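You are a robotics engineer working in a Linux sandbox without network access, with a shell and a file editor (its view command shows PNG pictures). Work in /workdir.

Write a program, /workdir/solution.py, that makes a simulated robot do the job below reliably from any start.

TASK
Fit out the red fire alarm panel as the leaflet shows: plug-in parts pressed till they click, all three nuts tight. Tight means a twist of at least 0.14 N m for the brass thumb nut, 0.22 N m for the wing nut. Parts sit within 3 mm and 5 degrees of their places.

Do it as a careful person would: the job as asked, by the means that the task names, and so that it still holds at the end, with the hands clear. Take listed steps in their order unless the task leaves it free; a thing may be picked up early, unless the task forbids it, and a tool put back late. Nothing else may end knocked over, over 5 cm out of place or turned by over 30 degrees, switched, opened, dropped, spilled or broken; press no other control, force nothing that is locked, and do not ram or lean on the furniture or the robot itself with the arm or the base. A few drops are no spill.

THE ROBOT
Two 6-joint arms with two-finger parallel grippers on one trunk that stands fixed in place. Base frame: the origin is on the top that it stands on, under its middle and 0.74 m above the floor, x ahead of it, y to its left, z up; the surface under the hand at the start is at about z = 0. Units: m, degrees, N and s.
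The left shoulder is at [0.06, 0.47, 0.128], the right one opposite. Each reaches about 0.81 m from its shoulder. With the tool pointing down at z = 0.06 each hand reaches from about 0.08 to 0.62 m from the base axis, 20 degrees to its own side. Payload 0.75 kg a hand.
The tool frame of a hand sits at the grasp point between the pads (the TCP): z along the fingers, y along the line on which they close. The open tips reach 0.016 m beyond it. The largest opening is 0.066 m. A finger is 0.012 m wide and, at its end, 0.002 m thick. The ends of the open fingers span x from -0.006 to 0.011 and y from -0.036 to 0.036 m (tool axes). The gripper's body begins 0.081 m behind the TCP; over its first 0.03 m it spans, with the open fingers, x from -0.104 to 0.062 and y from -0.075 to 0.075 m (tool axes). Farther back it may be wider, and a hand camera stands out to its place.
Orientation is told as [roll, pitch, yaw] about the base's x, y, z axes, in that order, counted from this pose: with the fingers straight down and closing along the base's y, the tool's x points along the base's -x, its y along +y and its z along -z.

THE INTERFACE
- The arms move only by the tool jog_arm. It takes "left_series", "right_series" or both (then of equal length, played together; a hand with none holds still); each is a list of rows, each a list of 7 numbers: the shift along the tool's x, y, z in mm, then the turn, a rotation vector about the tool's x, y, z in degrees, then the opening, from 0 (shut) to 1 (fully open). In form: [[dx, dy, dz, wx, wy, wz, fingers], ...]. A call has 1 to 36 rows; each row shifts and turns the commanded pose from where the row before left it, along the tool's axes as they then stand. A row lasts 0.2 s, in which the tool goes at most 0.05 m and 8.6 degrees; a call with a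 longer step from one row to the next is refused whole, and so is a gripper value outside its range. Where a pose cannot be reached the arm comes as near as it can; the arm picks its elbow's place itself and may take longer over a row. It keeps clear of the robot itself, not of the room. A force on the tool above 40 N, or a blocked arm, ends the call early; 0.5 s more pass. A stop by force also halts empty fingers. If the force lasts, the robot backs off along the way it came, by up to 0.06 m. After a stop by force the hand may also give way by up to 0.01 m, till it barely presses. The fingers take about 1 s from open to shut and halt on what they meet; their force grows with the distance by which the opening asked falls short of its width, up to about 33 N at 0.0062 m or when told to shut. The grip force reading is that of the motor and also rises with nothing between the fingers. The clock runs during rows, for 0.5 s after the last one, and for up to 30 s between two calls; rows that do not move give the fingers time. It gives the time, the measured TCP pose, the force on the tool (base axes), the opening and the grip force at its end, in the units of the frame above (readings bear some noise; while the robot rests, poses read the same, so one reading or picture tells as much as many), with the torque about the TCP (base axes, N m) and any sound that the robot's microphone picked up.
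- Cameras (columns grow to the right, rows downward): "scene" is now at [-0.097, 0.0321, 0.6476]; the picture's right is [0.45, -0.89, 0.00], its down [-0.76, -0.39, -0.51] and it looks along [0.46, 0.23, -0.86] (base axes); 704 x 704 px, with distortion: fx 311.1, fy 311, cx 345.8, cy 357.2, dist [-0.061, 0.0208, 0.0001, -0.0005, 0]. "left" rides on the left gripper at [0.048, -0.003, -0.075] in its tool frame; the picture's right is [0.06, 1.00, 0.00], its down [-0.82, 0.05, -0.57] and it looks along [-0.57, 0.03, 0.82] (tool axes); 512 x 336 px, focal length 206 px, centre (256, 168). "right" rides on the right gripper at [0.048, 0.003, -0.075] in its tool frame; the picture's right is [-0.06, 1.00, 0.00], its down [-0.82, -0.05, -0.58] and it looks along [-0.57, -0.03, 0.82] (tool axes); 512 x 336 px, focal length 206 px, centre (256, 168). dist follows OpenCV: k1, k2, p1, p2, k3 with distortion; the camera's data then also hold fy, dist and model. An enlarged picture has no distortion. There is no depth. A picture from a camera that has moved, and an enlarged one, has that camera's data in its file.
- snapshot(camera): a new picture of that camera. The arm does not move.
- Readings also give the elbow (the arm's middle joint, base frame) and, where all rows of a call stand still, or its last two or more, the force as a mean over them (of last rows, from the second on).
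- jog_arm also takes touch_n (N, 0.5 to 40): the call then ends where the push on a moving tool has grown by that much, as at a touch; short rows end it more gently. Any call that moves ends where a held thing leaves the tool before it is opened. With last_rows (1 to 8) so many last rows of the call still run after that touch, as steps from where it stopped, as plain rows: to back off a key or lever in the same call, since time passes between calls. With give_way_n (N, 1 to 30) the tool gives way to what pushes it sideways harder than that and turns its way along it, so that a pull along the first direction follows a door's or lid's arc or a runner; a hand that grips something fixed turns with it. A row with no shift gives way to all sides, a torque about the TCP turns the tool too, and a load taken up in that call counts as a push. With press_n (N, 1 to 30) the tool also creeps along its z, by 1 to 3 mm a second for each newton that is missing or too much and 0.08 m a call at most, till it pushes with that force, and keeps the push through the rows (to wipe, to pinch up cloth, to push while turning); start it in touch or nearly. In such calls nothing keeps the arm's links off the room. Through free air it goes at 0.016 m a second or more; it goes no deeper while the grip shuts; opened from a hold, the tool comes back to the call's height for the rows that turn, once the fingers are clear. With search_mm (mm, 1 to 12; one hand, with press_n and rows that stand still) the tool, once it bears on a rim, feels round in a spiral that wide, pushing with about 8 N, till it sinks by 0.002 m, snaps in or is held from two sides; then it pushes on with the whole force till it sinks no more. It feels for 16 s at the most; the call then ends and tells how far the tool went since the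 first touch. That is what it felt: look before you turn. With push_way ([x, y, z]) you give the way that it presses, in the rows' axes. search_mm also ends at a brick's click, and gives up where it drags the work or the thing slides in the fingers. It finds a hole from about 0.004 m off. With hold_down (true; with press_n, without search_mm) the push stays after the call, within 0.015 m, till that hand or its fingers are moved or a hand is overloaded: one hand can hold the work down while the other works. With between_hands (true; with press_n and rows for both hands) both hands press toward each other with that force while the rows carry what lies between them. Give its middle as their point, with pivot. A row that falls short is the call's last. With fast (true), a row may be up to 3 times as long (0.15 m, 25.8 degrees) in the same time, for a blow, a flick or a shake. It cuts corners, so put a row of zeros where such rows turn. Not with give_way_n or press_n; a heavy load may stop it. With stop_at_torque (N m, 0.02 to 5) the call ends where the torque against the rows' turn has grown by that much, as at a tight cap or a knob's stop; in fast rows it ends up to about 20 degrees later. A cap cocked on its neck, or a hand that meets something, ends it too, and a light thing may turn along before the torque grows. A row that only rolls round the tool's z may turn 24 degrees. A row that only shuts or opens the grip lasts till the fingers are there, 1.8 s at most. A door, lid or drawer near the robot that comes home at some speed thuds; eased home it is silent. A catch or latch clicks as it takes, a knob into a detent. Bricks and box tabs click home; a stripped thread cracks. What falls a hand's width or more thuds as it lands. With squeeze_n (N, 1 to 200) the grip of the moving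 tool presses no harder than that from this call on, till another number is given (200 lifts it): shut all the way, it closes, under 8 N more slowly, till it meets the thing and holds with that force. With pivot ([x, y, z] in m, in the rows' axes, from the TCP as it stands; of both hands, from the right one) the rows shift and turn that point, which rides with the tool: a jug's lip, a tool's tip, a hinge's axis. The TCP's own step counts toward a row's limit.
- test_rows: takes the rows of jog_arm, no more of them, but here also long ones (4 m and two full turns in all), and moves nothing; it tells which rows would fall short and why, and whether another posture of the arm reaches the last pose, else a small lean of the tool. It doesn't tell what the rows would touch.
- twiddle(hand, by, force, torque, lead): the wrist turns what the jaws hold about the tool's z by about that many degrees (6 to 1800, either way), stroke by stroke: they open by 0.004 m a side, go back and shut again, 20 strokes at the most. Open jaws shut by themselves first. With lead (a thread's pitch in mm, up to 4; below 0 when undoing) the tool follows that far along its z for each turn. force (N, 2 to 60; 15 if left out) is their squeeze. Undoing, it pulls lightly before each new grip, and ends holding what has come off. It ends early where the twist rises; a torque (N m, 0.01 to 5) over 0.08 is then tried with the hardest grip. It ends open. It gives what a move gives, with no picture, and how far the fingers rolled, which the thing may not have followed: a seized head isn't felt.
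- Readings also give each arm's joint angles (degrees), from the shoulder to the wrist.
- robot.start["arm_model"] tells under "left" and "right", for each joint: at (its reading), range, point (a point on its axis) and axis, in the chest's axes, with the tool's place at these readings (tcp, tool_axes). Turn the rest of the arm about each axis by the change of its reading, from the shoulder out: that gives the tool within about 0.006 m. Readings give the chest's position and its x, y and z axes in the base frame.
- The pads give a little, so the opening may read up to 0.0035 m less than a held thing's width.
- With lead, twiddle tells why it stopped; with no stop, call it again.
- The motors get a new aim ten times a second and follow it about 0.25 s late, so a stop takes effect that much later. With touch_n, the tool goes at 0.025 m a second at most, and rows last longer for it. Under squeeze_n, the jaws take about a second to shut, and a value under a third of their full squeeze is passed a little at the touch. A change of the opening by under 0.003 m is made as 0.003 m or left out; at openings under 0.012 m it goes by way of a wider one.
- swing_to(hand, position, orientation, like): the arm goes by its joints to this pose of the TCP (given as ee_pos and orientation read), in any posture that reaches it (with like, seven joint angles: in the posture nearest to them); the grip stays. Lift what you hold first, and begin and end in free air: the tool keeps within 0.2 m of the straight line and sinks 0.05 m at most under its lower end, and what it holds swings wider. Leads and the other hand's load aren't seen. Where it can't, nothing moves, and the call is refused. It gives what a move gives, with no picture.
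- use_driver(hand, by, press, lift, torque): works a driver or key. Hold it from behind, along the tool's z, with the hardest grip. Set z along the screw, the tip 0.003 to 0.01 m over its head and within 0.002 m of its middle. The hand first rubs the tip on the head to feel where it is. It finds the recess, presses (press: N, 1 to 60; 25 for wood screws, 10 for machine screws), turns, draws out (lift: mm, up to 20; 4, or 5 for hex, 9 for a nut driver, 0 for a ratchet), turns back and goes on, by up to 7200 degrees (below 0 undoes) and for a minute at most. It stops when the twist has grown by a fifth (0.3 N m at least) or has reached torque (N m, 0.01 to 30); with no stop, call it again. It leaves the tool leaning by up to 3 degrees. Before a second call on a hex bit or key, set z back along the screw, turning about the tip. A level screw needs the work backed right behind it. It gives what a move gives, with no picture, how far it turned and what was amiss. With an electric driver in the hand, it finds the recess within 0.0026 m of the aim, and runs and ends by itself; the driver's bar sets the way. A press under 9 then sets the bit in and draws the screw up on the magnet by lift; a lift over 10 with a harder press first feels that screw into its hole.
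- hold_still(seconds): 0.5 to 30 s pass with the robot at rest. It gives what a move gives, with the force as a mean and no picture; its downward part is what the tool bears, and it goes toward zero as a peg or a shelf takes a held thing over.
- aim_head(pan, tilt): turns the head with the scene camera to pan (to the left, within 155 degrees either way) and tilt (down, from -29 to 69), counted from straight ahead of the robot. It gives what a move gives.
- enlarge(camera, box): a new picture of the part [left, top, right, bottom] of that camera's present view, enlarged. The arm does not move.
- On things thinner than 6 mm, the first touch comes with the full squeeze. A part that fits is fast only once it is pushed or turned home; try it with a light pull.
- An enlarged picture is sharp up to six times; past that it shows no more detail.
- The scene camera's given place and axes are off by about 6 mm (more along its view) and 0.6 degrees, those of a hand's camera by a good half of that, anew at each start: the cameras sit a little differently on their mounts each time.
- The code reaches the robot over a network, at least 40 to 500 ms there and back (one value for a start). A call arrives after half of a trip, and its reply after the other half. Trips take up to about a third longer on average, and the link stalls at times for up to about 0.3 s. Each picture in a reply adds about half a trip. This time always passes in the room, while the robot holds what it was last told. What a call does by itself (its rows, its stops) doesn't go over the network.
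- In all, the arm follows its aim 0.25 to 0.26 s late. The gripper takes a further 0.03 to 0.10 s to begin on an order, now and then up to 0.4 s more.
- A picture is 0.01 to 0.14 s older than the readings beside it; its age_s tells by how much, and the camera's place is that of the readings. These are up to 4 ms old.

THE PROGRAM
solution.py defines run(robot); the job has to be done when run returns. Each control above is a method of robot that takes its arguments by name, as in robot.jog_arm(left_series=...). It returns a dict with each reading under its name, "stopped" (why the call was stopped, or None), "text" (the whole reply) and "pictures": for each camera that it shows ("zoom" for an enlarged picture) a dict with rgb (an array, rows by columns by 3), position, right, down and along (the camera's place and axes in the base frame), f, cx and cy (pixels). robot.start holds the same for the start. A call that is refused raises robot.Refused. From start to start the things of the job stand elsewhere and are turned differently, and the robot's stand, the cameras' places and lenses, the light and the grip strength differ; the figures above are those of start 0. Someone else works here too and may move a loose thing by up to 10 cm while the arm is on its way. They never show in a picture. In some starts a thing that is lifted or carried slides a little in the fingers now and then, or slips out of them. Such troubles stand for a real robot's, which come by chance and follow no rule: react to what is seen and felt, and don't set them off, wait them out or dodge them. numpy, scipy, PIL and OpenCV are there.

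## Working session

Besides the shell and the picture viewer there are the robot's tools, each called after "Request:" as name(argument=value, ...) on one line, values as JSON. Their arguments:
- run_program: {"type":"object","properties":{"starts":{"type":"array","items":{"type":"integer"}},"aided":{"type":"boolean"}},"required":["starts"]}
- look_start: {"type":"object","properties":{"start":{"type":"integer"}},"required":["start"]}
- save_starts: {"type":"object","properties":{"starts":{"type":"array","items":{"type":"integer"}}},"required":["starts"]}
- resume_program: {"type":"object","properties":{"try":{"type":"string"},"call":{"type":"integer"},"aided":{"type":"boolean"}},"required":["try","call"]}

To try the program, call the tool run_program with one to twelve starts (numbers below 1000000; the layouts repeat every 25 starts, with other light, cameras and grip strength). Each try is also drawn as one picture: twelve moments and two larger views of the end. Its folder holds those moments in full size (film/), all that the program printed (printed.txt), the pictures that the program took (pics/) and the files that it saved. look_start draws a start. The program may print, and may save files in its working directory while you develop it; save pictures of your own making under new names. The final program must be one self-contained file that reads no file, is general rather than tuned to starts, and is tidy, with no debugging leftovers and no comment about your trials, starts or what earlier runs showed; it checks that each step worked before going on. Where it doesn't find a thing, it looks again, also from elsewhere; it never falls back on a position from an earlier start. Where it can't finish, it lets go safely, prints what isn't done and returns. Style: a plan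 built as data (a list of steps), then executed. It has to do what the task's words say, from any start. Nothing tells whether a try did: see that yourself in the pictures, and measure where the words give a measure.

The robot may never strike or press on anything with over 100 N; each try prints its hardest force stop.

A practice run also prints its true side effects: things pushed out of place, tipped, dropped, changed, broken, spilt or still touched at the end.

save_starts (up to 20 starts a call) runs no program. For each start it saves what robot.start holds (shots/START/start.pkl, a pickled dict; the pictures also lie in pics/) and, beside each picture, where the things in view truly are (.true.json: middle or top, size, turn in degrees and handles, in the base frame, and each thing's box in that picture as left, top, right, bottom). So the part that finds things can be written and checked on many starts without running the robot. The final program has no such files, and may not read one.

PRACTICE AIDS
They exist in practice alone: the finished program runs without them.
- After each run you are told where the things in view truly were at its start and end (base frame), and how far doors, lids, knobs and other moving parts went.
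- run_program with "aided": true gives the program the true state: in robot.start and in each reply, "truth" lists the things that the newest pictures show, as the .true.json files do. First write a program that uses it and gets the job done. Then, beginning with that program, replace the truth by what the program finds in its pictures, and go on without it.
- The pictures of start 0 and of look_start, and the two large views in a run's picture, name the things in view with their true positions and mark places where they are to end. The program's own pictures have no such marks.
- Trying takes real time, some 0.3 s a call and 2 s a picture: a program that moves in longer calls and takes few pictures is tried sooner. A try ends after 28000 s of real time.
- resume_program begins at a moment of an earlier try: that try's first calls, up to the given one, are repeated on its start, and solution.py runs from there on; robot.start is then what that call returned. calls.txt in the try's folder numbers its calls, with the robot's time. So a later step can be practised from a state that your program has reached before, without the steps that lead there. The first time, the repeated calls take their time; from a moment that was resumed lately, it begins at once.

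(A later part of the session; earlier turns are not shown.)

Request:
run_program(starts=[24,37,39,40,41,42,43,44,45,27,32,33])

```text
start 24: the program ran to its end; ended at 2615 s after 1494 calls; force stops 0; side effects: none; picture: runs/023_start24/film.png
truly, at the start (base frame, m): red panel case middle [0.275, -0.018, 0.042], turned -91.0 degrees; main circuit board middle [0.233, 0.288, 0.029], turned -101.0 degrees; standby battery middle [0.513, 0.401, 0.031], turned 90.0 degrees; standby battery middle [0.413, 0.324, 0.031], turned -40.0 degrees; power supply middle [0.473, 0.152, 0.023], turned -39.0 degrees; yellow battery strap middle [0.458, -0.095, 0.006], turned -118.0 degrees; orange terminal plug middle [0.45, -0.317, 0.013], turned -84.0 degrees; blue terminal plug middle [0.165, -0.383, 0.007], turned 15.0 degrees; yellow terminal plug middle [0.4, -0.417, 0.013], turned -7.0 degrees; white terminal plug middle [0.518, -0.299, 0.007], turned -89.0 degrees; blue zone card middle [0.42, -0.237, 0.026], turned -90.0 degrees; blue zone card middle [0.42, -0.289, 0.026], turned -90.0 degrees; grey relay middle [0.099, -0.232, 0.008], turned -47.0 degrees; grey relay middle [0.454, -0.432, 0.011], turned -90.0 degrees; red fuse carrier middle [0.081, -0.347, 0.005], turned -158.0 degrees; red fuse carrier middle [0.616, -0.331, 0.005], turned -66.0 degrees
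truly, at the end (base frame, m): red panel case middle [0.274, -0.018, 0.042], turned -90.0 degrees; main circuit board middle [0.317, 0.002, 0.03], turned -90.0 degrees; standby battery middle [0.212, -0.041, 0.037], turned 90.0 degrees; standby battery middle [0.212, 0.069, 0.037], turned -90.0 degrees; power supply middle [0.326, -0.136, 0.029], turned 90.0 degrees; yellow battery strap middle [0.212, 0.013, 0.065], turned -91.0 degrees; orange terminal plug middle [0.354, 0.059, 0.029], turned -91.0 degrees; blue terminal plug middle [0.353, 0.021, 0.029], turned -90.0 degrees; yellow terminal plug middle [0.353, -0.017, 0.029], turned -91.0 degrees; white terminal plug middle [0.353, -0.055, 0.029], turned -90.0 degrees; blue zone card middle [0.31, 0.044, 0.038], turned -90.0 degrees; blue zone card middle [0.31, 0.078, 0.038], turned 89.0 degrees; grey relay middle [0.319, -0.072, 0.03], turned 89.0 degrees; grey relay middle [0.319, -0.04, 0.03], turned -91.0 degrees; red fuse carrier middle [0.281, -0.021, 0.029], turned 89.0 degrees; red fuse carrier middle [0.281, 0.014, 0.028], turned 90.0 degrees
Mishap: the right arm was stopped: None.
cpu 208 s, 287 MB

start 37: the program ran to its end; ended at 2807 s after 1855 calls; force stops 0; side effects: none; picture: runs/023_start37/film.png
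truly, at the start (base frame, m): red panel case middle [0.354, 0.3, 0.042], turned -88.0 degrees; main circuit board middle [0.161, 0.636, 0.027], turned 5.0 degrees; standby battery middle [0.393, 0.608, 0.031], turned 93.0 degrees; standby battery middle [0.534, 0.687, 0.031], turned -43.0 degrees; power supply middle [0.56, 0.568, 0.023], turned 45.0 degrees; yellow battery strap middle [0.505, 0.28, 0.006], turned -90.0 degrees; orange terminal plug middle [0.152, -0.067, 0.007], turned -128.0 degrees; blue terminal plug middle [0.12, 0.315, 0.007], turned 30.0 degrees; yellow terminal plug middle [0.324, -0.099, 0.013], turned 101.0 degrees; white terminal plug middle [0.24, -0.181, 0.007], turned -112.0 degrees; blue zone card middle [0.42, 0.063, 0.026], turned -90.0 degrees; blue zone card middle [0.42, 0.011, 0.026], turned -90.0 degrees; grey relay middle [0.33, -0.199, 0.008], turned -35.0 degrees; grey relay middle [0.349, -0.026, 0.014], turned -161.0 degrees; red fuse carrier middle [0.164, 0.095, 0.005], turned 31.0 degrees; red fuse carrier middle [0.376, 0.111, 0.005], turned -18.0 degrees
truly, at the end (base frame, m): red panel case middle [0.352, 0.301, 0.042], turned -88.0 degrees; main circuit board middle [0.393, 0.324, 0.03], turned -88.0 degrees; standby battery middle [0.285, 0.386, 0.037], turned 92.0 degrees; standby battery middle [0.29, 0.276, 0.037], turned -88.0 degrees; power supply middle [0.408, 0.186, 0.029], turned 92.0 degrees; yellow battery strap middle [0.288, 0.331, 0.065], turned -88.0 degrees; orange terminal plug middle [0.426, 0.382, 0.029], turned -88.0 degrees; blue terminal plug middle [0.428, 0.344, 0.029], turned -88.0 degrees; yellow terminal plug middle [0.43, 0.306, 0.029], turned -88.0 degrees; white terminal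 plug middle [0.431, 0.268, 0.029], turned -88.0 degrees; blue zone card middle [0.382, 0.399, 0.038], turned -88.0 degrees; blue zone card middle [0.383, 0.365, 0.038], turned 92.0 degrees; grey relay middle [0.397, 0.282, 0.03], turned 92.0 degrees; grey relay middle [0.398, 0.25, 0.03], turned -88.0 degrees; red fuse carrier middle [0.356, 0.334, 0.028], turned -87.0 degrees; red fuse carrier middle [0.358, 0.298, 0.028], turned -87.0 degrees
Mishap: the relay did not enter its seat.
Mishap: the relay did not enter its seat.
Mishap: the relay did not enter its seat.
Mishap: the wing nut did not enter its seat.
Mishap: the wing nut is not in its seat.
Mishap: no way to handle the wing nut.
Mishap: the wing nut is not where it was.
Mishap: the wing nut is not where it was.
Mishap: the wing nut is not where it was.
Mishap: the wing nut is not where it was.
Mishap: the wing nut is not where it was.
FAILED 19
cpu 556 s, 338 MB

start 39: the program ran to its end; ended at 2337 s after 1463 calls; force stops 0; side effects: none; picture: runs/023_start39/film.png
truly, at the start (base frame, m): red panel case middle [0.245, 0.089, 0.042], turned 2.0 degrees; main circuit board middle [0.248, 0.498, 0.029], turned -109.0 degrees; standby battery middle [0.491, 0.577, 0.031], turned 40.0 degrees; standby battery middle [0.399, 0.458, 0.031], turned -50.0 degrees; power supply middle [0.162, 0.313, 0.023], turned -45.0 degrees; yellow battery strap middle [0.442, 0.295, 0.006], turned -12.0 degrees; orange terminal plug middle [0.072, -0.232, 0.007], turned 63.0 degrees; blue terminal plug middle [0.346, -0.249, 0.013], turned 49.0 degrees; yellow terminal plug middle [0.135, -0.092, 0.007], turned 146.0 degrees; white terminal plug middle [0.497, -0.007, 0.007], turned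 -61.0 degrees; blue zone card middle [0.42, -0.087, 0.026], turned -90.0 degrees; blue zone card middle [0.42, -0.139, 0.026], turned -90.0 degrees; grey relay middle [0.442, 0.011, 0.008], turned 97.0 degrees; grey relay middle [0.338, -0.171, 0.014], turned 176.0 degrees; red fuse carrier middle [0.541, -0.153, 0.005], turned 71.0 degrees; red fuse carrier middle [0.289, -0.138, 0.011], turned 160.0 degrees
truly, at the end (base frame, m): red panel case middle [0.245, 0.09, 0.042], turned 2.0 degrees; main circuit board middle [0.223, 0.133, 0.03], turned 2.0 degrees; standby battery middle [0.27, 0.029, 0.037], turned 2.0 degrees; standby battery middle [0.16, 0.026, 0.037], turned -178.0 degrees; power supply middle [0.362, 0.146, 0.029], turned -178.0 degrees; yellow battery strap middle [0.216, 0.028, 0.065], turned 2.0 degrees; orange terminal plug middle [0.165, 0.167, 0.029], turned 2.0 degrees; blue terminal plug middle [0.203, 0.168, 0.029], turned 2.0 degrees; yellow terminal plug middle [0.241, 0.17, 0.029], turned 2.0 degrees; white terminal plug middle [0.279, 0.171, 0.029], turned 2.0 degrees; blue zone card middle [0.147, 0.122, 0.038], turned 2.0 degrees; blue zone card middle [0.181, 0.123, 0.038], turned -178.0 degrees; grey relay middle [0.297, 0.138, 0.03], turned 2.0 degrees; grey relay middle [0.265, 0.136, 0.03], turned 2.0 degrees; red fuse carrier middle [0.248, 0.098, 0.028], turned 2.0 degrees; red fuse carrier middle [0.212, 0.097, 0.028], turned -178.0 degrees
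cpu 175 s, 303 MB

start 40: the program ran to its end; ended at 2390 s after 1695 calls; force stops 0; side effects: none; picture: runs/023_start40/film.png
truly, at the start (base frame, m): red panel case middle [0.3, 0.03, 0.042], turned -90.0 degrees; main circuit board middle [0.019, 0.21, 0.023], turned 61.0 degrees; standby battery middle [0.582, 0.315, 0.031], turned -132.0 degrees; standby battery middle [0.47, 0.354, 0.031], turned -139.0 degrees; power supply middle [0.327, 0.261, 0.023], turned 64.0 degrees; yellow battery strap middle [0.451, 0.113, 0.006], turned -91.0 degrees; orange terminal plug middle [0.457, -0.035, 0.007], turned -139.0 degrees; blue terminal plug middle [0.322, -0.357, 0.013], turned 166.0 degrees; yellow terminal plug middle [0.083, -0.23, 0.007], turned -134.0 degrees; white terminal plug middle [0.095, -0.35, 0.007], turned -141.0 degrees; blue zone card middle [0.373, -0.184, 0.026], turned -90.0 degrees; blue zone card middle [0.373, -0.236, 0.026], turned -90.0 degrees; grey relay middle [0.127, 0.048, 0.008], turned 138.0 degrees; grey relay middle [0.535, -0.22, 0.008], turned -24.0 degrees; red fuse carrier middle [0.071, -0.136, 0.005], turned -180.0 degrees; red fuse carrier middle [0.185, -0.413, 0.005], turned 161.0 degrees
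truly, at the end (base frame, m): red panel case middle [0.3, 0.03, 0.042], turned -90.0 degrees; main circuit board middle [0.342, 0.05, 0.03], turned -90.0 degrees; standby battery middle [0.237, 0.007, 0.037], turned 90.0 degrees; standby battery middle [0.237, 0.117, 0.037], turned 90.0 degrees; power supply middle [0.351, -0.089, 0.029], turned 90.0 degrees; yellow battery strap middle [0.237, 0.062, 0.065], turned -90.0 degrees; orange terminal plug middle [0.378, 0.107, 0.029], turned -90.0 degrees; blue terminal plug middle [0.378, 0.069, 0.029], turned -90.0 degrees; yellow terminal plug middle [0.378, 0.031, 0.029], turned -90.0 degrees; white terminal plug middle [0.378, -0.007, 0.029], turned -90.0 degrees; blue zone card middle [0.334, 0.092, 0.038], turned -90.0 degrees; blue zone card middle [0.334, 0.126, 0.038], turned -90.0 degrees; grey relay middle [0.344, 0.008, 0.03], turned -90.0 degrees; grey relay middle [0.344, -0.024, 0.03], turned 90.0 degrees; red fuse carrier middle [0.306, 0.062, 0.028], turned -90.0 degrees; red fuse carrier middle [0.306, 0.026, 0.028], turned 90.0 degrees
Mishap: the right arm was stopped: None.
cpu 254 s, 297 MB

start 41: the program ran to its end; ended at 2940 s after 1865 calls; force stops 0; side effects: none; picture: runs/023_start41/film.png
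truly, at the start (base frame, m): red panel case middle [0.342, 0.082, 0.042], turned -92.0 degrees; main circuit board middle [0.332, 0.452, 0.025], turned -176.0 degrees; standby battery middle [0.592, 0.479, 0.031], turned 109.0 degrees; standby battery middle [0.502, 0.342, 0.031], turned 2.0 degrees; power supply middle [0.374, 0.349, 0.023], turned 105.0 degrees; yellow battery strap middle [0.493, 0.085, 0.006], turned -90.0 degrees; orange terminal plug middle [0.498, -0.068, 0.007], turned 7.0 degrees; blue terminal plug middle [0.307, -0.17, 0.013], turned -79.0 degrees; yellow terminal plug middle [0.517, -0.308, 0.007], turned -166.0 degrees; white terminal plug middle [0.119, -0.014, 0.007], turned -8.0 degrees; blue zone card middle [0.42, -0.137, 0.026], turned -90.0 degrees; blue zone card middle [0.42, -0.189, 0.026], turned -90.0 degrees; grey relay middle [0.472, -0.179, 0.014], turned -13.0 degrees; grey relay middle [0.136, 0.035, 0.008], turned -164.0 degrees; red fuse carrier middle [0.478, -0.213, 0.011], turned -17.0 degrees; red fuse carrier middle [0.217, -0.209, 0.011], turned 131.0 degrees
truly, at the end (base frame, m): red panel case middle [0.338, 0.085, 0.042], turned -92.0 degrees; main circuit board middle [0.381, 0.104, 0.03], turned -92.0 degrees; standby battery middle [0.279, 0.175, 0.037], turned -92.0 degrees; standby battery middle [0.275, 0.066, 0.037], turned -92.0 degrees; power supply middle [0.384, -0.034, 0.029], turned -93.0 degrees; yellow battery strap middle [0.276, 0.12, 0.065], turned -92.0 degrees; orange terminal plug middle [0.42, 0.16, 0.029], turned -92.0 degrees; blue terminal plug middle [0.418, 0.122, 0.029], turned -93.0 degrees; yellow terminal plug middle [0.416, 0.084, 0.029], turned -92.0 degrees; white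 terminal plug middle [0.415, 0.046, 0.029], turned -93.0 degrees; blue zone card middle [0.377, 0.18, 0.038], turned 87.0 degrees; blue zone card middle [0.375, 0.146, 0.038], turned 88.0 degrees; grey relay middle [0.38, 0.03, 0.03], turned -92.0 degrees; grey relay middle [0.381, 0.062, 0.03], turned -92.0 degrees; red fuse carrier middle [0.344, 0.082, 0.028], turned 87.0 degrees; red fuse carrier middle [0.346, 0.118, 0.028], turned 88.0 degrees
Mishap: the thumb nut is not where it was.
Mishap: the card is not where it was.
cpu 323 s, 304 MB

start 42: the program ran to its end; ended at 3097 s after 1893 calls; force stops 0; side effects: none; picture: runs/023_start42/film.png
truly, at the start (base frame, m): red panel case middle [0.35, -0.02, 0.042], turned -90.0 degrees; main circuit board middle [0.174, 0.243, 0.028], turned 5.0 degrees; standby battery middle [0.377, 0.42, 0.031], turned -100.0 degrees; standby battery middle [0.564, 0.388, 0.031], turned -66.0 degrees; power supply middle [0.491, 0.274, 0.023], turned 144.0 degrees; yellow battery strap middle [0.505, -0.02, 0.006], turned -90.0 degrees; orange terminal plug middle [0.47, -0.4, 0.013], turned -166.0 degrees; blue terminal plug middle [0.594, -0.265, 0.007], turned -67.0 degrees; yellow terminal plug middle [0.356, -0.504, 0.007], turned 90.0 degrees; white terminal plug middle [0.425, -0.364, 0.013], turned -82.0 degrees; blue zone card middle [0.42, -0.237, 0.026], turned -90.0 degrees; blue zone card middle [0.42, -0.289, 0.026], turned -90.0 degrees; grey relay middle [0.192, -0.092, 0.008], turned 126.0 degrees; grey relay middle [0.127, -0.017, 0.008], turned -168.0 degrees; red fuse carrier middle [0.158, -0.238, 0.005], turned -101.0 degrees; red fuse carrier middle [0.492, -0.144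, 0.005], turned -148.0 degrees
truly, at the end (base frame, m): red panel case middle [0.349, -0.019, 0.042], turned -89.0 degrees; main circuit board middle [0.391, 0.001, 0.03], turned -89.0 degrees; standby battery middle [0.287, -0.043, 0.037], turned -90.0 degrees; standby battery middle [0.286, 0.067, 0.037], turned -89.0 degrees; power supply middle [0.401, -0.137, 0.029], turned 91.0 degrees; yellow battery strap middle [0.286, 0.012, 0.065], turned -90.0 degrees; orange terminal plug middle [0.426, 0.059, 0.029], turned -89.0 degrees; blue terminal plug middle [0.427, 0.021, 0.029], turned -89.0 degrees; yellow terminal plug middle [0.427, -0.017, 0.029], turned -90.0 degrees; white terminal plug middle [0.427, -0.055, 0.029], turned -90.0 degrees; blue zone card middle [0.382, 0.077, 0.038], turned 90.0 degrees; blue zone card middle [0.382, 0.043, 0.038], turned -90.0 degrees; grey relay middle [0.394, -0.073, 0.03], turned -89.0 degrees; grey relay middle [0.393, -0.041, 0.03], turned -89.0 degrees; red fuse carrier middle [0.355, 0.013, 0.028], turned -90.0 degrees; red fuse carrier middle [0.355, -0.023, 0.028], turned -90.0 degrees
Mishap: the blue plug is not where it was.
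Mishap: no way to handle the display.
Mishap: no way to handle the display.
Mishap: no way to handle the display.
Mishap: no way to handle the display.
Mishap: no way to handle the display.
Mishap: no way to handle the display.
Mishap: the display is not where it was.
Mishap: the display is not where it was.
FAILED 14
Mishap: no way to handle the strap.
Mishap: the fingers did not get round the wing nut.
cpu 387 s, 288 MB

start 43: the program ran to its end; ended at 2396 s after 1634 calls; force stops 1, the hardest at 40 N; side effects: none; picture: runs/023_start43/film.png
truly, at the start (base frame, m): red panel case middle [0.35, -0.02, 0.042], turned -90.0 degrees; main circuit board middle [0.049, 0.219, 0.023], turned -50.0 degrees; standby battery middle [0.402, 0.295, 0.031], turned 27.0 degrees; standby battery middle [0.59, 0.403, 0.031], turned 68.0 degrees; power supply middle [0.315, 0.202, 0.023], turned 22.0 degrees; yellow battery strap middle [0.508, -0.042, 0.006], turned -86.0 degrees; orange terminal plug middle [0.38, -0.3, 0.013], turned -174.0 degrees; blue terminal plug middle [0.163, -0.141, 0.007], turned 7.0 degrees; yellow terminal plug middle [0.507, -0.181, 0.007], turned -66.0 degrees; white terminal plug middle [0.373, -0.254, 0.013], turned -145.0 degrees; blue zone card middle [0.441, -0.224, 0.026], turned -88.0 degrees; blue zone card middle [0.443, -0.276, 0.026], turned -88.0 degrees; grey relay middle [0.351, -0.46, 0.008], turned -78.0 degrees; grey relay middle [0.19, 0.052, 0.008], turned -124.0 degrees; red fuse carrier middle [0.393, -0.445, 0.005], turned -99.0 degrees; red fuse carrier middle [0.2, -0.218, 0.005], turned 133.0 degrees
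truly, at the end (base frame, m): red panel case middle [0.347, -0.019, 0.042], turned -89.0 degrees; main circuit board middle [0.39, 0.002, 0.03], turned -89.0 degrees; standby battery middle [0.284, 0.067, 0.037], turned -89.0 degrees; standby battery middle [0.286, -0.044, 0.037], turned -89.0 degrees; power supply middle [0.402, -0.136, 0.029], turned 91.0 degrees; yellow battery strap middle [0.286, 0.013, 0.065], turned -89.0 degrees; orange terminal plug middle [0.425, 0.06, 0.029], turned -88.0 degrees; blue terminal plug middle [0.425, 0.022, 0.029], turned -89.0 degrees; yellow terminal plug middle [0.426, -0.016, 0.029], turned -89.0 degrees; white terminal plug middle [0.427, -0.054, 0.029], turned -89.0 degrees; blue zone card middle [0.38, 0.078, 0.038], turned 91.0 degrees; blue zone card middle [0.381, 0.044, 0.038], turned -89.0 degrees; grey relay middle [0.392, -0.04, 0.03], turned -89.0 degrees; grey relay middle [0.393, -0.072, 0.03], turned 91.0 degrees; red fuse carrier middle [0.353, 0.014, 0.028], turned 91.0 degrees; red fuse carrier middle [0.354, -0.022, 0.028], turned 91.0 degrees
Mishap: the left arm was stopped: stopped in row 2 (left hand): the force on the tool passed its limit at 40 N (the readings are from after the stop); the commanded pose is now the measured one.
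Mishap: the battery is not in its seat.
Mishap: the strap did not enter its seat.
Mishap: the strap did not enter its seat.
Mishap: the strap did not enter its seat.
cpu 229 s, 291 MB

start 44: the program ran to its end; ended at 1993 s after 1452 calls; force stops 0; side effects: none; picture: runs/023_start44/film.png
truly, at the start (base frame, m): red panel case middle [0.35, 0.38, 0.042], turned -90.0 degrees; main circuit board middle [0.217, 0.746, 0.028], turned 116.0 degrees; standby battery middle [0.422, 0.611, 0.031], turned 87.0 degrees; standby battery middle [0.475, 0.765, 0.031], turned -73.0 degrees; power supply middle [0.169, 0.286, 0.023], turned 143.0 degrees; yellow battery strap middle [0.505, 0.38, 0.006], turned -90.0 degrees; orange terminal plug middle [0.474, 0.179, 0.013], turned 120.0 degrees; blue terminal plug middle [0.154, 0.151, 0.007], turned -23.0 degrees; yellow terminal plug middle [0.392, 0.001, 0.013], turned 172.0 degrees; white terminal plug middle [0.4, 0.058, 0.013], turned -22.0 degrees; blue zone card middle [0.421, 0.172, 0.026], turned -92.0 degrees; blue zone card middle [0.42, 0.12, 0.026], turned -92.0 degrees; grey relay middle [0.465, 0.116, 0.014], turned -172.0 degrees; grey relay middle [0.272, 0.186, 0.014], turned 18.0 degrees; red fuse carrier middle [0.543, 0.112, 0.005], turned -6.0 degrees; red fuse carrier middle [0.354, 0.194, 0.011], turned 66.0 degrees
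truly, at the end (base frame, m): red panel case middle [0.349, 0.381, 0.042], turned -90.0 degrees; main circuit board middle [0.393, 0.4, 0.03], turned -90.0 degrees; standby battery middle [0.287, 0.468, 0.037], turned 90.0 degrees; standby battery middle [0.287, 0.358, 0.037], turned 90.0 degrees; power supply middle [0.401, 0.263, 0.029], turned -90.0 degrees; yellow battery strap middle [0.286, 0.413, 0.065], turned 89.0 degrees; orange terminal plug middle [0.428, 0.457, 0.029], turned -90.0 degrees; blue terminal plug middle [0.429, 0.419, 0.029], turned -90.0 degrees; yellow terminal plug middle [0.429, 0.381, 0.029], turned -90.0 degrees; white terminal plug middle [0.429, 0.343, 0.029], turned -90.0 degrees; blue zone card middle [0.384, 0.476, 0.038], turned -90.0 degrees; blue zone card middle [0.385, 0.442, 0.038], turned -89.0 degrees; grey relay middle [0.395, 0.326, 0.03], turned -89.0 degrees; grey relay middle [0.395, 0.358, 0.03], turned -90.0 degrees; red fuse carrier middle [0.357, 0.376, 0.028], turned -90.0 degrees; red fuse carrier middle [0.357, 0.412, 0.029], turned -89.0 degrees
Mishap: the blue plug is not where it was.
cpu 199 s, 296 MB

start 45: the program ran to its end; ended at 3250 s after 1635 calls; force stops 0; side effects: none; picture: runs/023_start45/film.png
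truly, at the start (base frame, m): red panel case middle [0.337, 0.087, 0.042], turned -88.0 degrees; main circuit board middle [0.239, 0.411, 0.029], turned -88.0 degrees; standby battery middle [0.381, 0.573, 0.031], turned -99.0 degrees; standby battery middle [0.549, 0.418, 0.031], turned 132.0 degrees; power supply middle [0.424, 0.37, 0.023], turned 14.0 degrees; yellow battery strap middle [0.492, 0.155, 0.006], turned -85.0 degrees; orange terminal plug middle [0.237, -0.354, 0.007], turned -58.0 degrees; blue terminal plug middle [0.171, 0.21, 0.007], turned -18.0 degrees; yellow terminal plug middle [0.413, -0.32, 0.013], turned -106.0 degrees; white terminal plug middle [0.138, 0.121, 0.007], turned -1.0 degrees; blue zone card middle [0.42, -0.137, 0.026], turned -90.0 degrees; blue zone card middle [0.42, -0.189, 0.026], turned -90.0 degrees; grey relay middle [0.121, 0.061, 0.008], turned -94.0 degrees; grey relay middle [0.468, -0.286, 0.014], turned 29.0 degrees; red fuse carrier middle [0.387, -0.256, 0.011], turned 51.0 degrees; red fuse carrier middle [0.215, -0.156, 0.011], turned -69.0 degrees
truly, at the end (base frame, m): red panel case middle [0.335, 0.088, 0.042], turned -88.0 degrees; main circuit board middle [0.377, 0.11, 0.03], turned -88.0 degrees; standby battery middle [0.27, 0.173, 0.037], turned -88.0 degrees; standby battery middle [0.274, 0.064, 0.037], turned 92.0 degrees; power supply middle [0.391, -0.029, 0.029], turned -89.0 degrees; yellow battery strap middle [0.272, 0.119, 0.065], turned -88.0 degrees; orange terminal plug middle [0.412, 0.168, 0.029], turned -88.0 degrees; blue terminal plug middle [0.413, 0.13, 0.029], turned -89.0 degrees; yellow terminal plug middle [0.414, 0.092, 0.029], turned -88.0 degrees; white terminal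 plug middle [0.415, 0.054, 0.029], turned -89.0 degrees; blue zone card middle [0.368, 0.152, 0.038], turned -88.0 degrees; blue zone card middle [0.367, 0.185, 0.038], turned -88.0 degrees; grey relay middle [0.381, 0.036, 0.03], turned 91.0 degrees; grey relay middle [0.38, 0.068, 0.03], turned -88.0 degrees; red fuse carrier middle [0.342, 0.085, 0.028], turned -89.0 degrees; red fuse carrier middle [0.341, 0.121, 0.028], turned -89.0 degrees
Mishap: the wing nut did not enter its seat.
Mishap: the wing nut did not enter its seat.
Mishap: the wing nut is not in its seat.
Mishap: no way to handle the wing nut.
Mishap: no way to handle the wing nut.
Mishap: no way to handle the wing nut.
Mishap: no way to handle the wing nut.
Mishap: the wing nut is not where it was.
FAILED 19
cpu 412 s, 316 MB

start 27: the program ran to its end; ended at 1904 s after 1196 calls; force stops 0; side effects: none; picture: runs/023_start27/film.png
truly, at the start (base frame, m): red panel case middle [0.336, 0.189, 0.042], turned -92.0 degrees; main circuit board middle [0.252, 0.566, 0.027], turned -93.0 degrees; standby battery middle [0.46, 0.545, 0.031], turned 85.0 degrees; standby battery middle [0.389, 0.448, 0.031], turned -96.0 degrees; power supply middle [0.163, 0.221, 0.023], turned -8.0 degrees; yellow battery strap middle [0.495, 0.218, 0.006], turned -88.0 degrees; orange terminal plug middle [0.51, -0.068, 0.007], turned 88.0 degrees; blue terminal plug middle [0.126, -0.152, 0.012], turned -138.0 degrees; yellow terminal plug middle [0.225, -0.096, 0.013], turned -63.0 degrees; white terminal plug middle [0.166, 0.094, 0.007], turned -169.0 degrees; blue zone card middle [0.342, -0.034, 0.026], turned -91.0 degrees; blue zone card middle [0.341, -0.086, 0.026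], turned -91.0 degrees; grey relay middle [0.444, -0.077, 0.008], turned -15.0 degrees; grey relay middle [0.489, 0.094, 0.008], turned -36.0 degrees; red fuse carrier middle [0.489, 0.035, 0.005], turned -74.0 degrees; red fuse carrier middle [0.25, -0.052, 0.011], turned -17.0 degrees
truly, at the end (base frame, m): red panel case middle [0.335, 0.19, 0.042], turned -92.0 degrees; main circuit board middle [0.378, 0.209, 0.03], turned -92.0 degrees; standby battery middle [0.46, 0.545, 0.031], turned 85.0 degrees; power supply middle [0.126, 0.218, 0.019], turned 165.0 degrees; yellow battery strap middle [0.495, 0.218, 0.006], turned -88.0 degrees; blue terminal plug middle [0.414, 0.227, 0.029], turned -92.0 degrees; yellow terminal plug middle [0.413, 0.189, 0.029], turned -92.0 degrees; white terminal plug middle [0.412, 0.151, 0.029], turned -92.0 degrees; blue zone card middle [0.372, 0.285, 0.038], turned -92.0 degrees; blue zone card middle [0.371, 0.251, 0.038], turned 88.0 degrees; grey relay middle [0.379, 0.167, 0.03], turned 88.0 degrees; grey relay middle [0.378, 0.135, 0.03], turned 88.0 degrees; red fuse carrier middle [0.341, 0.187, 0.029], turned 89.0 degrees; red fuse carrier middle [0.342, 0.223, 0.028], turned 88.0 degrees; round buzzer middle [0.344, 0.15, 0.026], turned -68.0 degrees; wing nut middle [0.16, -0.289, 0.008], turned -29.0 degrees
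Mishap: the blue plug is not where it was.
h + 0.022))
    ~~~~~~~~~~~^^^^^^^^^^^^^^^^^^^^^^^^^^
  File "solution.py", line 2091, in travel
    arm.shunned += [goal] * (load is None or arm.holds(load.width))
                   ~~~~~~~^~~~~~~~~~~~~~~~~~~~~~~~~~~~~~~~~~~~~~~~~
TypeError: can't multiply sequence by non-int of type 'numpy.bool'

cpu 201 s, 294 MB

start 32: the program ran to its end; ended at 2193 s after 1500 calls; force stops 0; side effects: none; picture: runs/023_start32/film.png
truly, at the start (base frame, m): red panel case middle [0.34, 0.285, 0.042], turned -94.0 degrees; main circuit board middle [0.188, 0.654, 0.029], turned 55.0 degrees; standby battery middle [0.436, 0.607, 0.031], turned -14.0 degrees; standby battery middle [0.466, 0.68, 0.031], turned 154.0 degrees; power supply middle [0.382, 0.528, 0.023], turned -74.0 degrees; yellow battery strap middle [0.501, 0.299, 0.006], turned -87.0 degrees; orange terminal plug middle [0.392, -0.122, 0.013], turned -59.0 degrees; blue terminal plug middle [0.366, 0.063, 0.013], turned -83.0 degrees; yellow terminal plug middle [0.501, 0.064, 0.007], turned 18.0 degrees; white terminal plug middle [0.347, -0.101, 0.013], turned 54.0 degrees; blue zone card middle [0.415, 0.044, 0.026], turned -90.0 degrees; blue zone card middle [0.415, -0.008, 0.026], turned -90.0 degrees; grey relay middle [0.456, 0.079, 0.012], turned 90.0 degrees; grey relay middle [0.142, 0.173, 0.008], turned -92.0 degrees; red fuse carrier middle [0.11, 0.088, 0.005], turned -12.0 degrees; red fuse carrier middle [0.125, 0.231, 0.005], turned -87.0 degrees
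truly, at the end (base frame, m): red panel case middle [0.337, 0.287, 0.042], turned -94.0 degrees; main circuit board middle [0.381, 0.303, 0.03], turned -94.0 degrees; standby battery middle [0.281, 0.378, 0.037], turned -95.0 degrees; standby battery middle [0.273, 0.269, 0.037], turned 86.0 degrees; power supply middle [0.381, 0.165, 0.029], turned -94.0 degrees; yellow battery strap middle [0.277, 0.324, 0.065], turned 85.0 degrees; orange terminal plug middle [0.421, 0.358, 0.029], turned -94.0 degrees; blue terminal plug middle [0.418, 0.32, 0.029], turned -94.0 degrees; yellow terminal plug middle [0.416, 0.282, 0.029], turned -94.0 degrees; white terminal plug middle [0.413, 0.244, 0.029], turned -94.0 degrees; blue zone card middle [0.378, 0.38, 0.038], turned -94.0 degrees; blue zone card middle [0.376, 0.346, 0.038], turned 87.0 degrees; grey relay middle [0.38, 0.261, 0.03], turned -94.0 degrees; grey relay middle [0.378, 0.229, 0.03], turned -94.0 degrees; red fuse carrier middle [0.346, 0.318, 0.028], turned -94.0 degrees; red fuse carrier middle [0.343, 0.282, 0.028], turned 86.0 degrees
Mishap: the thumb nut is not where it was.
cpu 202 s, 297 MB

start 33: the program ran to its end; ended at 1972 s after 1129 calls; force stops 0; side effects: none; picture: runs/023_start33/film.png
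truly, at the start (base frame, m): red panel case middle [0.211, 0.195, 0.042], turned -85.0 degrees; main circuit board middle [0.384, 0.564, 0.014], turned 76.0 degrees; standby battery middle [0.398, 0.383, 0.031], turned 108.0 degrees; standby battery middle [0.579, 0.499, 0.031], turned 66.0 degrees; power supply middle [0.427, 0.203, 0.023], turned 7.0 degrees; yellow battery strap middle [0.497, 0.137, 0.006], turned -90.0 degrees; orange terminal plug middle [0.128, -0.041, 0.007], turned 124.0 degrees; blue terminal plug middle [0.459, 0.025, 0.007], turned -14.0 degrees; yellow terminal plug middle [0.417, -0.265, 0.007], turned 159.0 degrees; white terminal plug middle [0.119, -0.19, 0.007], turned -46.0 degrees; blue zone card middle [0.42, -0.037, 0.026], turned -90.0 degrees; blue zone card middle [0.42, -0.089, 0.026], turned -90.0 degrees; grey relay middle [0.522, -0.264, 0.008], turned -74.0 degrees; grey relay middle [0.265, 0.006, 0.011], turned 90.0 degrees; red fuse carrier middle [0.266, -0.105, 0.011], turned 82.0 degrees; red fuse carrier middle [0.168, 0.004, 0.005], turned -89.0 degrees
truly, at the end (base frame, m): red panel case middle [0.209, 0.195, 0.042], turned -84.0 degrees; main circuit board middle [0.25, 0.22, 0.03], turned -84.0 degrees; standby battery middle [0.398, 0.383, 0.031], turned 108.0 degrees; standby battery middle [0.579, 0.499, 0.031], turned 66.0 degrees; power supply middle [0.391, 0.173, 0.023], turned -20.0 degrees; yellow battery strap middle [0.497, 0.137, 0.006], turned -90.0 degrees; orange terminal plug middle [0.28, 0.28, 0.029], turned -84.0 degrees; blue terminal plug middle [0.284, 0.242, 0.029], turned -84.0 degrees; yellow terminal plug middle [0.287, 0.205, 0.029], turned -84.0 degrees; white terminal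 plug middle [0.291, 0.167, 0.029], turned -85.0 degrees; blue zone card middle [0.234, 0.295, 0.038], turned 95.0 degrees; blue zone card middle [0.237, 0.261, 0.038], turned 95.0 degrees; grey relay middle [0.256, 0.178, 0.03], turned -84.0 degrees; grey relay middle [0.259, 0.147, 0.03], turned -84.0 degrees; red fuse carrier middle [0.212, 0.228, 0.028], turned -84.0 degrees; red fuse carrier middle [0.216, 0.193, 0.028], turned -85.0 degrees
h + 0.022))
    ~~~~~~~~~~~^^^^^^^^^^^^^^^^^^^^^^^^^^
  File "solution.py", line 2091, in travel
    arm.shunned += [goal] * (load is None or arm.holds(load.width))
                   ~~~~~~~^~~~~~~~~~~~~~~~~~~~~~~~~~~~~~~~~~~~~~~~~
TypeError: can't multiply sequence by non-int of type 'numpy.bool'

cpu 162 s, 284 MB
```

```bash
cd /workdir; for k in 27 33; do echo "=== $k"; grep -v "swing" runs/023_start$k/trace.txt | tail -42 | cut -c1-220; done
```

```text
=== 27
   1901s l n=5 d=[-0.  -0.1 38.8] err=[-0.  -0.1 -1.2 -0.1 -0.1  0. ] F=[ -0.9  -0.3 -10.1]   
  held #253 [0.83] [-0.2 -0.1  0.2  0.  -0.3 -0.1] o=37.4
 route power supply l seat  cost 1.4 w=38 cpu 200
 * insert
   !! stopped in row 5 (left hand): the held thing left the tool; the commanded pose is now the measured one [] [196.4 177.4 120.3] [-70.2   2.5 108.9   6.9  78.3  40.7]
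   1904s l n=17 d=[ 31.4 -36.   40.8] err=[-183.6  107.    31.4   -1.3    3.5   69. ] F=[ 0.3  0.3 -1. ]  stopped in row 5 (left hand): the held thing left the tool; the commanded pose is now the measured one 
TROUBLE the left arm was stopped: stopped in row 5 (left hand): the held thing left the tool; the commanded pose is now the measured one #253 [0.83]
Traceback (most recent call last):
  File "solution.py", line 2085, in travel
    arm.go(travel_path(arm, q := joint_angles(arm.shoulder, above), own, fixed))
    ~~~~~~^^^^^^^^^^^^^^^^^^^^^^^^^^^^^^^^^^^^^^^^^^^^^^^^^^^^^^^^^^^^^^^^^^^^^^
  File "solution.py", line 1057, in go
    raise Trouble(f"the {self.side} arm was stopped: {self.reply['stopped']}")
<run_path>.Trouble: the left arm was stopped: stopped in row 5 (left hand): the held thing left the tool; the commanded pose is now the measured one

During handling of the above exception, another exception occurred:

Traceback (most recent call last):
  File "solution.py", line 2771, in run
    if not J.persist(functools.partial(J.advance,step)):
           ~~~~~~~~~^^^^^^^^^^^^^^^^^^^^^^^^^^^^^^^^^^^
  File "solution.py", line 2642, in persist
    if work():
       ~~~~^^
  File "solution.py", line 2634, in advance
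    self.insert(thing, step, inverse(self.seat(step)) @ route.next_pose())
    ~~~~~~~~~~~^^^^^^^^^^^^^^^^^^^^^^^^^^^^^^^^^^^^^^^^^^^^^^^^^^^^^^^^^^^
  File "solution.py", line 2709, in g
    r=f(*a,**k)
  File "solution.py", line 2475, in insert
    self.enter(thing, step, turned)
    ~~~~~~~~~~^^^^^^^^^^^^^^^^^^^^^
  File "solution.py", line 2709, in g
    r=f(*a,**k)
  File "solution.py", line 2441, in enter
    self.travel(arm, goal(mouth + 0.022))
    ~~~~~~~~~~~^^^^^^^^^^^^^^^^^^^^^^^^^^
  File "solution.py", line 2091, in travel
    arm.shunned += [goal] * (load is None or arm.holds(load.width))
                   ~~~~~~~^~~~~~~~~~~~~~~~~~~~~~~~~~~~~~~~~~~~~~~~~
TypeError: can't multiply sequence by non-int of type 'numpy.bool'

=== 33
   1968s l n=5 d=[-2.2  2.2 35.2] err=[-2.2  2.2 -4.8  0.5  0.5 -0. ] F=[ -0.3   0.1 -10.2]   
  held #230 [0.81] [ 0.2 -0.1  0.1  0.  -0.   0.2] o=37.5
 route power supply l seat  cost 0.6 w=38 cpu 162
 * insert
   !! stopped in row 6 (left hand): the held thing left the tool; the commanded pose is now the measured one [] [364.2 145.4 113.1] [ -47.3   18.7   86.1    0.1   75.8 -104. ]
   1971s l n=16 d=[-59.3 -65.8  35.2] err=[87.8 59.8 23.2  1.2  0.1 50.5] F=[-3.7  2.2 -2.1]  stopped in row 6 (left hand): the held thing left the tool; the commanded pose is now the measured one 
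TROUBLE the left arm was stopped: stopped in row 6 (left hand): the held thing left the tool; the commanded pose is now the measured one #230 [0.81]
Traceback (most recent call last):
  File "solution.py", line 2085, in travel
    arm.go(travel_path(arm, q := joint_angles(arm.shoulder, above), own, fixed))
    ~~~~~~^^^^^^^^^^^^^^^^^^^^^^^^^^^^^^^^^^^^^^^^^^^^^^^^^^^^^^^^^^^^^^^^^^^^^^
  File "solution.py", line 1057, in go
    raise Trouble(f"the {self.side} arm was stopped: {self.reply['stopped']}")
<run_path>.Trouble: the left arm was stopped: stopped in row 6 (left hand): the held thing left the tool; the commanded pose is now the measured one

During handling of the above exception, another exception occurred:

Traceback (most recent call last):
  File "solution.py", line 2771, in run
    if not J.persist(functools.partial(J.advance,step)):
           ~~~~~~~~~^^^^^^^^^^^^^^^^^^^^^^^^^^^^^^^^^^^
  File "solution.py", line 2642, in persist
    if work():
       ~~~~^^
  File "solution.py", line 2634, in advance
    self.insert(thing, step, inverse(self.seat(step)) @ route.next_pose())
    ~~~~~~~~~~~^^^^^^^^^^^^^^^^^^^^^^^^^^^^^^^^^^^^^^^^^^^^^^^^^^^^^^^^^^^
  File "solution.py", line 2709, in g
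    r=f(*a,**k)
  File "solution.py", line 2475, in insert
    self.enter(thing, step, turned)
    ~~~~~~~~~~^^^^^^^^^^^^^^^^^^^^^
  File "solution.py", line 2709, in g
    r=f(*a,**k)
  File "solution.py", line 2441, in enter
    self.travel(arm, goal(mouth + 0.022))
    ~~~~~~~~~~~^^^^^^^^^^^^^^^^^^^^^^^^^^
  File "solution.py", line 2091, in travel
    arm.shunned += [goal] * (load is None or arm.holds(load.width))
                   ~~~~~~~^~~~~~~~~~~~~~~~~~~~~~~~~~~~~~~~~~~~~~~~~
TypeError: can't multiply sequence by non-int of type 'numpy.bool'
```

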